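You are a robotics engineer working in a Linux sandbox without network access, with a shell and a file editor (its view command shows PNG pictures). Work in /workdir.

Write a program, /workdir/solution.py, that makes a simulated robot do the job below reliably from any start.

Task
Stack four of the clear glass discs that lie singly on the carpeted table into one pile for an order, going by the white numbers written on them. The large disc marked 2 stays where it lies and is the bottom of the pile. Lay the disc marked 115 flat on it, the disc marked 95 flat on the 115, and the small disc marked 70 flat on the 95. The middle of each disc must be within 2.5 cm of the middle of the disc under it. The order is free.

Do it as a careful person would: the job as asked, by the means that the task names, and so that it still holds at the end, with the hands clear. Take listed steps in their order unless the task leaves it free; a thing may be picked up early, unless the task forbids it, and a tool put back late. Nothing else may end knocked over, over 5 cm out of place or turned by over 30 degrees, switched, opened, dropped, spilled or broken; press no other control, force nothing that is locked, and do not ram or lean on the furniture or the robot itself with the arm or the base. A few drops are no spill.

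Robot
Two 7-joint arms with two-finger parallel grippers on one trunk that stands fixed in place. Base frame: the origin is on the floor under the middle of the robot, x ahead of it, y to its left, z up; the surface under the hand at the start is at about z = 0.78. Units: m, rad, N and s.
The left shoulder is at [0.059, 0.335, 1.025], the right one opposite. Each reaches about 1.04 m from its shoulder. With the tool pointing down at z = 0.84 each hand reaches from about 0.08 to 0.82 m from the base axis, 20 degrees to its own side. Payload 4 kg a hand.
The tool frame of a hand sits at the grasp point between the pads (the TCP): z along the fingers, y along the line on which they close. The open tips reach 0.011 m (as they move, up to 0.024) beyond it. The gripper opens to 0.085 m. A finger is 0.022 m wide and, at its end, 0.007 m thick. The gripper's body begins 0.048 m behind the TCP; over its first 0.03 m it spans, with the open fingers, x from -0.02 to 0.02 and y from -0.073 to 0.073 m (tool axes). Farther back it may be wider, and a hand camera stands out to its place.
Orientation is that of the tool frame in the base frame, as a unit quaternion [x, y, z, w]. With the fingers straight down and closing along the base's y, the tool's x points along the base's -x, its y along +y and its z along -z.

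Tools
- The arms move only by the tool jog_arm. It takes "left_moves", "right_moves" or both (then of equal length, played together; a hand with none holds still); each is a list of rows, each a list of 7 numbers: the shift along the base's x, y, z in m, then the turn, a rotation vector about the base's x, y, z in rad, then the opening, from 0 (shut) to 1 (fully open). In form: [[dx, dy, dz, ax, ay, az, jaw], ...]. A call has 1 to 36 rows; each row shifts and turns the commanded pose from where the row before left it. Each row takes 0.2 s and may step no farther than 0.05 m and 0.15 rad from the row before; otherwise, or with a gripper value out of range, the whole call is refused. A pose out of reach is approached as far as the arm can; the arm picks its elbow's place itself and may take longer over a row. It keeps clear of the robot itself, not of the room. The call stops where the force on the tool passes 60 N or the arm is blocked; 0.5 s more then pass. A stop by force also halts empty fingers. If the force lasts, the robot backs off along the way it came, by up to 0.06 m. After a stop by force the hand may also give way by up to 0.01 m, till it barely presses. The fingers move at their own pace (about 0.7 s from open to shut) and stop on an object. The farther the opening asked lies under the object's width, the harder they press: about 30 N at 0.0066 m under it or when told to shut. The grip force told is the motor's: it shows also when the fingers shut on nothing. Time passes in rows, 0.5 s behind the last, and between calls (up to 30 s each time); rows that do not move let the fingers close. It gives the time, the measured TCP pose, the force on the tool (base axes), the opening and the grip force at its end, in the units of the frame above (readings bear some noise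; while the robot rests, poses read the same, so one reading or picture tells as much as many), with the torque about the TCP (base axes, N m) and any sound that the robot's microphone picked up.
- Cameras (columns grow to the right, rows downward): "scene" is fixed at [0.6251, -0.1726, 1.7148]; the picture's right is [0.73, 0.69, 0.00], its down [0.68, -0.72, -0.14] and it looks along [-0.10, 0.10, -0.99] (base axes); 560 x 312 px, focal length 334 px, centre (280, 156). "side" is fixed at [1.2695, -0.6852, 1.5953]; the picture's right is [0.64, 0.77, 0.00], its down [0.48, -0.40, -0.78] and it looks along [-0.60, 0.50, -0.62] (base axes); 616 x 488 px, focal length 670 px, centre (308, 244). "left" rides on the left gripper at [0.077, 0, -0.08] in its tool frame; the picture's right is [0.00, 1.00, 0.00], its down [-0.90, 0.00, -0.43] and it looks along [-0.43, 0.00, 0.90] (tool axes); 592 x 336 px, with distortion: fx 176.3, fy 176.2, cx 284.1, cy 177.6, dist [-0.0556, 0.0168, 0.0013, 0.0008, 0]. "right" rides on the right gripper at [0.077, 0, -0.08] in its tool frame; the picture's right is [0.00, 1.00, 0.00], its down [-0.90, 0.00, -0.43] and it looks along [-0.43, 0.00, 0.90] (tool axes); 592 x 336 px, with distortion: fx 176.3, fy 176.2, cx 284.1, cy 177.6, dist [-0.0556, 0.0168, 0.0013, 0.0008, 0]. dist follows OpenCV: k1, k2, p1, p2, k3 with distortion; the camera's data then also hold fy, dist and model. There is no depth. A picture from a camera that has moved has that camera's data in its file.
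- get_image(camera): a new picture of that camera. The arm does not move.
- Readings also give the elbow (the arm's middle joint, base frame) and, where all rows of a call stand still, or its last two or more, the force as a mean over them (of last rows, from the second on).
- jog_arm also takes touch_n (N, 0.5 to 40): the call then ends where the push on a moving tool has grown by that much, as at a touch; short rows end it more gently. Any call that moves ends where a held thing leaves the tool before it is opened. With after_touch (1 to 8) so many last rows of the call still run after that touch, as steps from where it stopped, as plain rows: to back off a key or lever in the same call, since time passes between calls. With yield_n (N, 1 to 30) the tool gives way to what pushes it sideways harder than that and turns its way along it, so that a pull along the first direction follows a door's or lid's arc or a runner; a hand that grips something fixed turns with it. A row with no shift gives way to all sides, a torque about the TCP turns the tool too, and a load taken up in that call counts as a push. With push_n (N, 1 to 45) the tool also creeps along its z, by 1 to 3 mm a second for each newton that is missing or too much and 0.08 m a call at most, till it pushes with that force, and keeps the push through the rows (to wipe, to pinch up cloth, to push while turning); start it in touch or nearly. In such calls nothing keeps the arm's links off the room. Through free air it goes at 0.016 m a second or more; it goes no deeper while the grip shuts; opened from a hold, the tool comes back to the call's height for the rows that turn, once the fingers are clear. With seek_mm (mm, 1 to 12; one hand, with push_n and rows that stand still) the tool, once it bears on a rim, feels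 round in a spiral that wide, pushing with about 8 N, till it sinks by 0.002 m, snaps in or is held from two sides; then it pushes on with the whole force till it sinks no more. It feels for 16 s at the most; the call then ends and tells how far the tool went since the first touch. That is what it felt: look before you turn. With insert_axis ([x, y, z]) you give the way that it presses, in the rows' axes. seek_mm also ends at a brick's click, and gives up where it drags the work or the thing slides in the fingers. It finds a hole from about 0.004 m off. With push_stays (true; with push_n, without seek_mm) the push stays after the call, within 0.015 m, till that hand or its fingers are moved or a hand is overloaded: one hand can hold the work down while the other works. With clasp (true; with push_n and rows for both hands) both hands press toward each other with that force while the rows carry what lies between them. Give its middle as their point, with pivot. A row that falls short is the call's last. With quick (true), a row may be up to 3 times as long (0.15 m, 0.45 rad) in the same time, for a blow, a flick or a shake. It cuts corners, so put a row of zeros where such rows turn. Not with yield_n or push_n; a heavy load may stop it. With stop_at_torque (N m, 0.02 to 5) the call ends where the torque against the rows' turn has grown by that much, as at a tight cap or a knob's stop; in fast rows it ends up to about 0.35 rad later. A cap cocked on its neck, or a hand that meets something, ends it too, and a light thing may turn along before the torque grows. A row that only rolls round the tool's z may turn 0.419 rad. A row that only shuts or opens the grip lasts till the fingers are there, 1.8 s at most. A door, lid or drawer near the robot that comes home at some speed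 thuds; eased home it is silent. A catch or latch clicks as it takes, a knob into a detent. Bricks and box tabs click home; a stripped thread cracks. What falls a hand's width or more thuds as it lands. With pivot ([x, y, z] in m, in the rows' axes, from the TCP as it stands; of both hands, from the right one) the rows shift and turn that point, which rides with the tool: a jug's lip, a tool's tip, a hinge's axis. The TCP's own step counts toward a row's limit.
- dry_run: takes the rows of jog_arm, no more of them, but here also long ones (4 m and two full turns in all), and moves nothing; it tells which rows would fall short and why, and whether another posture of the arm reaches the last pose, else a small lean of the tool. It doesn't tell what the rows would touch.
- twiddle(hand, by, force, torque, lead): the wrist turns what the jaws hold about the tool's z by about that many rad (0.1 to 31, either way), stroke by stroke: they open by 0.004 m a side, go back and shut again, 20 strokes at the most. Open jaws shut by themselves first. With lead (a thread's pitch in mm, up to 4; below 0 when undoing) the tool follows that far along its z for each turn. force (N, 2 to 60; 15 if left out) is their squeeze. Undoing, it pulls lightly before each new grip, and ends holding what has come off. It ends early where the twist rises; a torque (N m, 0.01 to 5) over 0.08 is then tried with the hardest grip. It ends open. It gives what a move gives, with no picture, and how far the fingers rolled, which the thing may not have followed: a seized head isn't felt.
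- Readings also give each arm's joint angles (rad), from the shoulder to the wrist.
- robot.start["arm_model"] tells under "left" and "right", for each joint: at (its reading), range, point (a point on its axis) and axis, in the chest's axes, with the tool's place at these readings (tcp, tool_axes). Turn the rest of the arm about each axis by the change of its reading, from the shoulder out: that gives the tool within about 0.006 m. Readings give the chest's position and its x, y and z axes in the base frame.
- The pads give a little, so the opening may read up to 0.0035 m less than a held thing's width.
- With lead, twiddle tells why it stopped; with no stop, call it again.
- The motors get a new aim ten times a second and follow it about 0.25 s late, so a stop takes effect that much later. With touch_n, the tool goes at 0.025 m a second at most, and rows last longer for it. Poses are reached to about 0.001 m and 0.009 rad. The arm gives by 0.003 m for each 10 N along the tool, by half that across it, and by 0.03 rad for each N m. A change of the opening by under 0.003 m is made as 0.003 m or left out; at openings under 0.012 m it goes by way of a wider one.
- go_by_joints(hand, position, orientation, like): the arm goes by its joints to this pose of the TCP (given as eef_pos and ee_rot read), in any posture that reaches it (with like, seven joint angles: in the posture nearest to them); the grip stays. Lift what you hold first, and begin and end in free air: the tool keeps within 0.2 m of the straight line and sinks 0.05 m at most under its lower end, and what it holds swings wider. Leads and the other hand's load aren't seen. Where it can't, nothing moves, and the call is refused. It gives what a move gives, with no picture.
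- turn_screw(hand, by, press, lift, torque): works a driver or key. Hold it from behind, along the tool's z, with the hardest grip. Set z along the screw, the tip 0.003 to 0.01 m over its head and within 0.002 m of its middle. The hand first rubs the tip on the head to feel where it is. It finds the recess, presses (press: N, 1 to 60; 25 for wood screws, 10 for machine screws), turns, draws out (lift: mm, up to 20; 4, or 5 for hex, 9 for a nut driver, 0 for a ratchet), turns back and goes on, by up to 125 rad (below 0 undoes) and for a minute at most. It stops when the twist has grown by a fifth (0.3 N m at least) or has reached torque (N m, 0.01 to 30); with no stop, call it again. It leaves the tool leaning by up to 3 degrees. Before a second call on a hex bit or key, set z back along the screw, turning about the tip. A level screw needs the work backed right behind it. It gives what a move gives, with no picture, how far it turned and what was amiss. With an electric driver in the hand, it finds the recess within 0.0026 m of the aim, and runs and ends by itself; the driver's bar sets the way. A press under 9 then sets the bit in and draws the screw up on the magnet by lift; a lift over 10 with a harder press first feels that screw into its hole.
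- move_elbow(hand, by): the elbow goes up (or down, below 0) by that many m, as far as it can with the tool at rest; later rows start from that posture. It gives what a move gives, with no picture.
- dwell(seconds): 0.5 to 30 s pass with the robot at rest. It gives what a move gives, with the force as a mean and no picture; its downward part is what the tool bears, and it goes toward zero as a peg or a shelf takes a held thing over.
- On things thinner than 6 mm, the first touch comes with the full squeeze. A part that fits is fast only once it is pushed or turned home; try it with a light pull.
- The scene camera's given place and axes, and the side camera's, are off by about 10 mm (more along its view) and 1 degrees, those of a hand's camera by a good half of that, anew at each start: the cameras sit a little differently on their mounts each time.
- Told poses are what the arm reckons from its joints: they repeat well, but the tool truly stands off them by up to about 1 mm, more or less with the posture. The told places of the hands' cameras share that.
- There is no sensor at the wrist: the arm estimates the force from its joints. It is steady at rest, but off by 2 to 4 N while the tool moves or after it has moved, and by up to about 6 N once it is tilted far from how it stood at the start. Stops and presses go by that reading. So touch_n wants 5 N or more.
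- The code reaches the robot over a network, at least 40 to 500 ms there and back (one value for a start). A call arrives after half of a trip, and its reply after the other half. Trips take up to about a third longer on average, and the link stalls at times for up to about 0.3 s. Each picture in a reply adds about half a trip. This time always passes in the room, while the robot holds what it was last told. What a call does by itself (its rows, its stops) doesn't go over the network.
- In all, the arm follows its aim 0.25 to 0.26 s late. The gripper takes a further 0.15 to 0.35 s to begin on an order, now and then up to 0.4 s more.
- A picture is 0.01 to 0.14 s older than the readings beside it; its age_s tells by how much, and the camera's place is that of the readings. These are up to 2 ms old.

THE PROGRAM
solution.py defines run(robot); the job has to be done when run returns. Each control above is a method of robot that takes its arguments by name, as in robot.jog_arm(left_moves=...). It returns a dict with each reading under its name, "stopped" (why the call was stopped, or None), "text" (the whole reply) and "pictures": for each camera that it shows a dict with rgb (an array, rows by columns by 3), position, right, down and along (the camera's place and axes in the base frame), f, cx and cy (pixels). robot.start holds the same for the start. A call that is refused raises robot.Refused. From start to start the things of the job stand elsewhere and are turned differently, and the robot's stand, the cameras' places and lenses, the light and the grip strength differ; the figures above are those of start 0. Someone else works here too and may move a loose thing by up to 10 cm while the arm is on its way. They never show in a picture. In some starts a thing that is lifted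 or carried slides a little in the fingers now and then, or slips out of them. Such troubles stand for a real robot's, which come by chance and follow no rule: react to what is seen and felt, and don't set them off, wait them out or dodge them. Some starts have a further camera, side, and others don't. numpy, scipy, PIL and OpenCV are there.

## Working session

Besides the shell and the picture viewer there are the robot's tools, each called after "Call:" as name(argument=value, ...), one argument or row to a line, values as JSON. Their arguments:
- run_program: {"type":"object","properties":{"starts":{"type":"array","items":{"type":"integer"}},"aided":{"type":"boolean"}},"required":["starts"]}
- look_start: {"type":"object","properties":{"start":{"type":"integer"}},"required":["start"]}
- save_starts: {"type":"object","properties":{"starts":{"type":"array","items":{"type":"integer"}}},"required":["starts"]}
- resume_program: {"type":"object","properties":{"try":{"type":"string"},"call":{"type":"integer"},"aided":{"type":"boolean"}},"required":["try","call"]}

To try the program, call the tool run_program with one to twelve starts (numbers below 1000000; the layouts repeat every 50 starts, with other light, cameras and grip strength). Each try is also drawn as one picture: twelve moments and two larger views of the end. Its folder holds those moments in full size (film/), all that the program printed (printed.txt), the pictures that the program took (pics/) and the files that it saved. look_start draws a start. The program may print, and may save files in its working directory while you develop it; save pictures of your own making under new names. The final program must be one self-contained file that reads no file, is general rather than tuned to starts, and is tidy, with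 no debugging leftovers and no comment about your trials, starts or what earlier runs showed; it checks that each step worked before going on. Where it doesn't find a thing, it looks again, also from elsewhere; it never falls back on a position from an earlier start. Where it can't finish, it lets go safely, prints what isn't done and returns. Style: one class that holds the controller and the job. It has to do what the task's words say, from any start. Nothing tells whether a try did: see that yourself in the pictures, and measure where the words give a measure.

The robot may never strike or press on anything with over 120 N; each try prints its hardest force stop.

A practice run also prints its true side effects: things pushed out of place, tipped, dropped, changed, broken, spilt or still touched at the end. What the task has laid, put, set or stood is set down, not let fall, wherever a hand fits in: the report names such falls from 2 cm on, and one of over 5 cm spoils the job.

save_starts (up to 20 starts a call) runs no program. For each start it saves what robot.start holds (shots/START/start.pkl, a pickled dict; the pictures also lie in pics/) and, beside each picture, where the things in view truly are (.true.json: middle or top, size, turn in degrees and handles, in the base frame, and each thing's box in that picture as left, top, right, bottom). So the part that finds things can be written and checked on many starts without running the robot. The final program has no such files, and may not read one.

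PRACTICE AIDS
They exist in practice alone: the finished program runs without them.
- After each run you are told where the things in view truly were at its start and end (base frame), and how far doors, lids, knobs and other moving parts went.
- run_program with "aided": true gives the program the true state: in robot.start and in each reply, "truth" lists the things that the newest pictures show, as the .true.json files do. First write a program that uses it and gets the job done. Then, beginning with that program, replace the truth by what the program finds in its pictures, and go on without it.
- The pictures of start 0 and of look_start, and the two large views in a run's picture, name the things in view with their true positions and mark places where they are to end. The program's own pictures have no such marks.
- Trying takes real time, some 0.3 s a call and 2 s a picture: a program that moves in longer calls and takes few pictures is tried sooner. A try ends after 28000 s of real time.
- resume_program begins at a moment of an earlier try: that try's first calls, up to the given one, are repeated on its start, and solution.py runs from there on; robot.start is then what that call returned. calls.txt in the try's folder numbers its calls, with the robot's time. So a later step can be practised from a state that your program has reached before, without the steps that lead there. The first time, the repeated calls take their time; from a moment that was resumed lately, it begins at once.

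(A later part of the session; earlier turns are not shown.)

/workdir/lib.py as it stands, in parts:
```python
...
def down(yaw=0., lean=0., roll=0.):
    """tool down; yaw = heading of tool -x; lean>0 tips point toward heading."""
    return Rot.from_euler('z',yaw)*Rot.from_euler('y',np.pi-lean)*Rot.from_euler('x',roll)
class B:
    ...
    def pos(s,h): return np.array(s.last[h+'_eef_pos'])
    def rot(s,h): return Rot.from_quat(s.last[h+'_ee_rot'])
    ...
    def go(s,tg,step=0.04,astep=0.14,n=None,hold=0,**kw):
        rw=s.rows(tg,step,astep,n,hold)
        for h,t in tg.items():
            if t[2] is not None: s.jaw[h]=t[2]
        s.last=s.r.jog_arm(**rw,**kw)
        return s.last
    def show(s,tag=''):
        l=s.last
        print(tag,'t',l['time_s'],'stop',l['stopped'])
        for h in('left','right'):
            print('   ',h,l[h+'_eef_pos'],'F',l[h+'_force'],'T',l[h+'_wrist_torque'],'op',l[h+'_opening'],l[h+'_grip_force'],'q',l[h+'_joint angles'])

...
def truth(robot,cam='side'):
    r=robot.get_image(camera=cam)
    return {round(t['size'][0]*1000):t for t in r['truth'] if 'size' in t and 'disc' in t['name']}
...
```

```bash
cd /workdir; cat > solution.py <<'E'
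import sys; sys.path.insert(0,'/workdir')
from lib import *
def one(b,h,tag):
    l=b.last
    print(tag,'t',l['time_s'],(l['stopped'] or '')[:40],f"| {l[h+'_eef_pos']} F{l[h+'_force']} o{l[h+'_opening']} g{l[h+'_grip_force']}",[x for x in l['text'].split('\n') if 'short' in x])
def run(robot):
    b=B(robot)
    T={round(t['size'][0]*1000):t for t in robot.start['truth'] if 'size' in t}
    b.go({'left':([0.45,0.3,0.97],down(0),0.2),'right':([0.5,-0.25,0.97],down(0),0.2)})
    h='right'
    def rel(d,n=1,**kw):
        b.last=robot.jog_arm(**{h+'_moves':[[*map(float,np.array(d)/n),0,0,0,b.jaw[h]]]*n},**kw)
    for size,lean,d,press in[(115,0,(-0.05,0.03),0.002),(115,0,(0.0,0.05),0.004),(70,35,(-0.07,0),0.002),(70,25,(-0.1,-0.05),0.004)]:
        c=np.array(truth(robot,'scene')[size]['centre'])
        az=np.arctan2(c[1]+0.335,c[0]-0.06)
        R=Rot.from_rotvec(np.radians(lean)*np.array([np.sin(az),-np.cos(az),0]))*down(az)
        low=R.apply([0.011*(lean>0),0,0.024])
        p=np.array([c[0],c[1],0.785])-low
        b.go({h:(p+[0,0,0.05],R,0.2)});one(b,h,'above')
        b.go({h:(p+[0,0,0.006],R,0.2)});one(b,h,'near')
        rel([0,0,-0.012],12,touch_n=5);one(b,h,f'touch {p[2]:.4f}')
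        rel([0,0,-press]);one(b,h,'press')
        for k in range(2):
            rel([d[0]/2,d[1]/2,0],4);one(b,h,'drag')
        rel([0,0,0.06],3);one(b,h,'up')
        print(size,c,d,truth(robot,'scene')[size])
    c=np.array(truth(robot,'scene')[70]['centre'])
    R=down(0)
    b.go({h:([c[0],c[1],0.84],R,0.96)},hold=3);one(b,h,'above')
    b.go({h:([c[0],c[1],0.803],R,0.96)});one(b,h,'near')
    rel([0,0,-0.016],16,touch_n=5);one(b,h,'touch')
    robot.get_image(camera=h)
    rel([0,0,0.005]);one(b,h,'up')
    b.jaw[h]=0.063/0.085
    rel([0,0,0]);one(b,h,'shut')
    rel([0,0,0],3);one(b,h,'shut')
    rel([0,0,0.03],3);one(b,h,'lift')
    print(truth(robot,'scene')[70]);robot.get_image(camera=h)
    e=np.array(T[136]['centre'])-c;e[2]=0
    rel(e,8);one(b,h,'carry')
    rel([0,0,-0.018],3);one(b,h,'lower')
    rel([0,0,-0.012],12,touch_n=5);one(b,h,'touch')
    print(truth(robot,'side')[70])
    b.jaw[h]=1
    rel([0,0,0],3);one(b,h,'open')
    rel([0,0,0.1],4)
E
```

```text
(no output)
```

Call:
run_program(
  starts=[12],
  aided=true,
)

```text
start 12: the program ran to its end; ended at 62 s after 54 calls; force stops 0; side effects: none; picture: runs/006_start12/film.png
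truly, at the start (base frame, m): raw glass disc middle [0.674, -0.294, 0.782], turned 108.0 degrees; raw glass disc middle [0.63, 0.0, 0.782], turned -90.0 degrees; seamed glass disc middle [0.694, 0.161, 0.782], turned 89.0 degrees; seamed glass disc middle [0.875, -0.039, 0.782], turned 89.0 degrees
truly, at the end (base frame, m): raw glass disc middle [0.629, -0.219, 0.782], turned 103.0 degrees; raw glass disc middle [0.63, 0.0, 0.782], turned -90.0 degrees; seamed glass disc middle [0.694, 0.161, 0.782], turned 89.0 degrees; seamed glass disc middle [0.63, 0.0, 0.787], turned 88.0 degrees
right hand): the forc | [0.8706, -0.0404, 0.8109] F[-0.3, 1.6, 4.3] o0.0175 g0.3 []
press t 27.6  | [0.8706, -0.0404, 0.8108] F[-1.4, 1.4, 6.1] o0.0175 g0.1 []
drag t 28.9  | [0.8359, -0.0406, 0.8106] F[1.4, 1.6, 4.2] o0.0175 g0.3 []
drag t 30.3  | [0.8007, -0.0417, 0.8106] F[2.0, 1.5, 5.1] o0.0175 g0.3 []
up t 31.4  | [0.7997, -0.0411, 0.8686] F[0.3, 1.2, 2.6] o0.0175 g0.0 []
70 [ 0.875 -0.039  0.782] (-0.07, 0) {'name': 'seamed glass disc', 'centre': [0.805, -0.04, 0.782], 'size': [0.07, 0.07, 0.005], 'yaw': 89.0, 'tilt': 0, 'foot_top_z': [0.78, 0.785]}
above t 32.5  | [0.8049, -0.0397, 0.8615] F[0.7, 1.0, 2.2] o0.0175 g0.0 []
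near t 33.5  | [0.8056, -0.0404, 0.8173] F[0.8, 1.2, 2.3] o0.0175 g0.0 []
touch 0.8114 t 36.2 stopped in row 11 (right hand): the forc | [0.8053, -0.0401, 0.8111] F[0.4, 2.0, 3.4] o0.0175 g0.0 []
press t 37.0  | [0.8055, -0.0398, 0.811] F[-0.7, 1.3, 6.9] o0.0175 g0.0 []
drag t 38.3  | [0.7562, -0.064, 0.8111] F[1.9, 3.5, 6.1] o0.0175 g0.1 []
drag t 39.7  | [0.7065, -0.0884, 0.8113] F[1.6, 2.6, 5.4] o0.0175 g0.0 []
up t 41.0  | [0.7048, -0.0902, 0.8671] F[0.4, 1.0, 1.9] o0.0175 g0.0 []
70 [ 0.805 -0.04   0.782] (-0.1, -0.05) {'name': 'seamed glass disc', 'centre': [0.706, -0.089, 0.782], 'size': [0.07, 0.07, 0.005], 'yaw': 88.0, 'tilt': 0, 'foot_top_z': [0.78, 0.785]}
above t 43.3  | [0.7064, -0.0887, 0.8397] F[0.2, 1.2, 0.3] o0.0819 g0.0 []
near t 44.2  | [0.7053, -0.0889, 0.8034] F[-0.4, 0.3, -0.3] o0.0819 g0.1 []
touch t 48.0 stopped in row 16 (right hand): the forc | [0.7059, -0.0887, 0.7919] F[-0.1, -0.1, 1.4] o0.0819 g0.1 []
up t 48.9  | [0.705, -0.0892, 0.7961] F[0.5, -0.2, 1.2] o0.0819 g0.0 []
shut t 50.7  | [0.7061, -0.0891, 0.7967] F[0.0, 0.3, 2.2] o0.07 g37.4 []
shut t 51.9  | [0.7061, -0.0891, 0.7967] F[-0.1, 0.2, 2.2] o0.07 g36.9 []
lift t 53.2  | [0.706, -0.0893, 0.8263] F[0.9, 0.2, 0.3] o0.07 g37.5 []
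{'name': 'seamed glass disc', 'centre': [0.705, -0.089, 0.812], 'size': [0.07, 0.07, 0.005], 'yaw': 89.0, 'tilt': 0, 'foot_top_z': [0.809, 0.815]}
carry t 55.5  | [0.6299, -0.0005, 0.8266] F[0.6, 1.1, 0.2] o0.07 g37.2 []
lower t 56.7  | [0.6294, -0.0003, 0.8079] F[-0.3, 0.4, 0.0] o0.07 g37.9 []
touch t 59.5 stopped in row 11 (right hand): the forc | [0.6304, -0.0002, 0.802] F[-0.4, -0.4, 1.5] o0.07 g37.9 []
{'name': 'seamed glass disc', 'centre': [0.63, 0.0, 0.788], 'size': [0.07, 0.07, 0.005], 'yaw': 88.0, 'tilt': 0, 'foot_top_z': [0.785, 0.79]}
open t 61.1  | [0.6304, -0.0002, 0.802] F[-0.3, -0.2, 0.7] o0.0851 g0.0 []
```

```bash
cd /workdir; cut -c1-260 $(ls -d runs/* | tail -1)/printed.txt | head -32
```

```text
above t 3.3  | [0.6735, -0.293, 0.8585] F[0.6, 1.8, 2.8] o0.0175 g0.1 []
near t 4.3  | [0.6744, -0.2942, 0.8154] F[0.1, 1.1, 0.4] o0.0175 g0.1 []
touch 0.8090 t 7.0 stopped in row 11 (right hand): the forc | [0.6747, -0.2944, 0.8089] F[0.1, 0.4, 2.4] o0.0175 g0.0 []
press t 7.7  | [0.6746, -0.2943, 0.8089] F[-0.7, 0.4, 4.8] o0.0175 g0.1 []
drag t 9.1  | [0.6511, -0.2799, 0.8091] F[1.6, 0.2, 3.7] o0.0175 g0.1 []
drag t 10.4  | [0.6263, -0.2649, 0.8089] F[0.6, -0.6, 3.2] o0.0175 g0.1 []
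up t 11.6  | [0.6249, -0.2644, 0.8666] F[-0.4, -0.6, 0.1] o0.0175 g0.0 []
115 [ 0.674 -0.294  0.782] (-0.05, 0.03) {'name': 'raw glass disc', 'centre': [0.628, -0.267, 0.782], 'size': [0.115, 0.115, 0.005], 'yaw': 103.0, 'tilt': 0, 'foot_top_z': [0.78, 0.785]}
above t 12.5  | [0.6288, -0.267, 0.8595] F[0.1, 1.2, 1.5] o0.0175 g0.0 []
near t 13.5  | [0.6277, -0.2663, 0.814] F[-0.6, 0.9, 1.6] o0.0175 g0.0 []
touch 0.8090 t 15.9 stopped in row 10 (right hand): the forc | [0.6277, -0.2668, 0.8088] F[-0.4, 0.6, 2.7] o0.0175 g0.0 []
press t 16.7  | [0.6276, -0.2667, 0.8087] F[-2.1, 0.3, 8.1] o0.0175 g0.0 []
drag t 18.0  | [0.6282, -0.2421, 0.8088] F[-0.3, -1.2, 6.3] o0.0171 g0.1 []
drag t 19.4  | [0.6285, -0.2159, 0.8089] F[-0.4, 0.1, 6.4] o0.0171 g0.0 []
up t 20.5  | [0.6276, -0.2176, 0.8647] F[-0.5, 1.2, 0.1] o0.0175 g0.0 []
115 [ 0.628 -0.267  0.782] (0.0, 0.05) {'name': 'raw glass disc', 'centre': [0.629, -0.219, 0.782], 'size': [0.115, 0.115, 0.005], 'yaw': 103.0, 'tilt': 0, 'foot_top_z': [0.78, 0.785]}
above t 23.0  | [0.8707, -0.0403, 0.8612] F[-0.4, 1.4, 1.9] o0.0175 g0.1 []
near t 23.9  | [0.8701, -0.0403, 0.8169] F[0.2, 0.8, 3.6] o0.0175 g0.1 []
touch 0.8110 t 26.8 stopped in row 12 (right hand): the forc | [0.8706, -0.0404, 0.8109] F[-0.3, 1.6, 4.3] o0.0175 g0.3 []
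press t 27.6  | [0.8706, -0.0404, 0.8108] F[-1.4, 1.4, 6.1] o0.0175 g0.1 []
drag t 28.9  | [0.8359, -0.0406, 0.8106] F[1.4, 1.6, 4.2] o0.0175 g0.3 []
drag t 30.3  | [0.8007, -0.0417, 0.8106] F[2.0, 1.5, 5.1] o0.0175 g0.3 []
up t 31.4  | [0.7997, -0.0411, 0.8686] F[0.3, 1.2, 2.6] o0.0175 g0.0 []
70 [ 0.875 -0.039  0.782] (-0.07, 0) {'name': 'seamed glass disc', 'centre': [0.805, -0.04, 0.782], 'size': [0.07, 0.07, 0.005], 'yaw': 89.0, 'tilt': 0, 'foot_top_z': [0.78, 0.785]}
above t 32.5  | [0.8049, -0.0397, 0.8615] F[0.7, 1.0, 2.2] o0.0175 g0.0 []
near t 33.5  | [0.8056, -0.0404, 0.8173] F[0.8, 1.2, 2.3] o0.0175 g0.0 []
touch 0.8114 t 36.2 stopped in row 11 (right hand): the forc | [0.8053, -0.0401, 0.8111] F[0.4, 2.0, 3.4] o0.0175 g0.0 []
press t 37.0  | [0.8055, -0.0398, 0.811] F[-0.7, 1.3, 6.9] o0.0175 g0.0 []
drag t 38.3  | [0.7562, -0.064, 0.8111] F[1.9, 3.5, 6.1] o0.0175 g0.1 []
drag t 39.7  | [0.7065, -0.0884, 0.8113] F[1.6, 2.6, 5.4] o0.0175 g0.0 []
up t 41.0  | [0.7048, -0.0902, 0.8671] F[0.4, 1.0, 1.9] o0.0175 g0.0 []
70 [ 0.805 -0.04   0.782] (-0.1, -0.05) {'name': 'seamed glass disc', 'centre': [0.706, -0.089, 0.782], 'size': [0.07, 0.07, 0.005], 'yaw': 88.0, 'tilt': 0, 'foot_top_z': [0.78, 0.785]}
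```

```bash
cd /workdir; cat > solution.py <<'E'
import sys; sys.path.insert(0,'/workdir')
from lib import *
def run(robot):
    b=B(robot); J=0.35; D=[]
    def snap(tag,hs=('left','right')):
        for h in hs:
            p=robot.get_image(camera=h)['pictures'][h]
            D.append(dict(tag=tag,hand=h,pic=p,pos=b.pos(h),rot=b.rot(h).as_quat()))
    b.go({'left':([0.62,0.2,0.94],down(0),J),'right':([0.62,-0.24,0.94],down(0),J)});b.show('a')
    snap('turn0')
    for k in range(3):
        b.last=robot.jog_arm(left_moves=[[0,0,0,0,0,np.pi/10,J]]*5,right_moves=[[0,0,0,0,0,-np.pi/10,J]]*5);b.show(k)
        snap(f'turn{k+1}')
    L,R=down(-np.pi/2,0.05),down(np.pi/2,0.05)
    for x,yl,yr in[(0.68,0.07,-0.12),(0.45,0.07,-0.12),(0.45,0.2,-0.28)]:
        b.go({'left':([x,yl,0.94],L,J),'right':([x,yr,0.94],R,J)});b.show('s')
        snap('survey')
    T={round(t['size'][0]*1000):t for t in robot.start['truth'] if 'size' in t and 'disc' in t['name']}
    def lk(s,sg):
        c=T[s]['centre'];return [min(c[0],0.7),c[1]-sg*0.02,0.89]
    b.go({'left':(lk(95,1),L,J),'right':(lk(115,-1),R,J)});snap('close')
    b.go({'left':([0.5,0.25,0.92],L,J),'right':(lk(136,-1),R,J)});snap('close',['right'])
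    b.go({'right':(lk(70,-1),R,J)});snap('close',['right']);b.show('e')
    pickle.dump(dict(D=D,T=T),open('survey.pkl','wb'))
E
```

```text
(no output)
```

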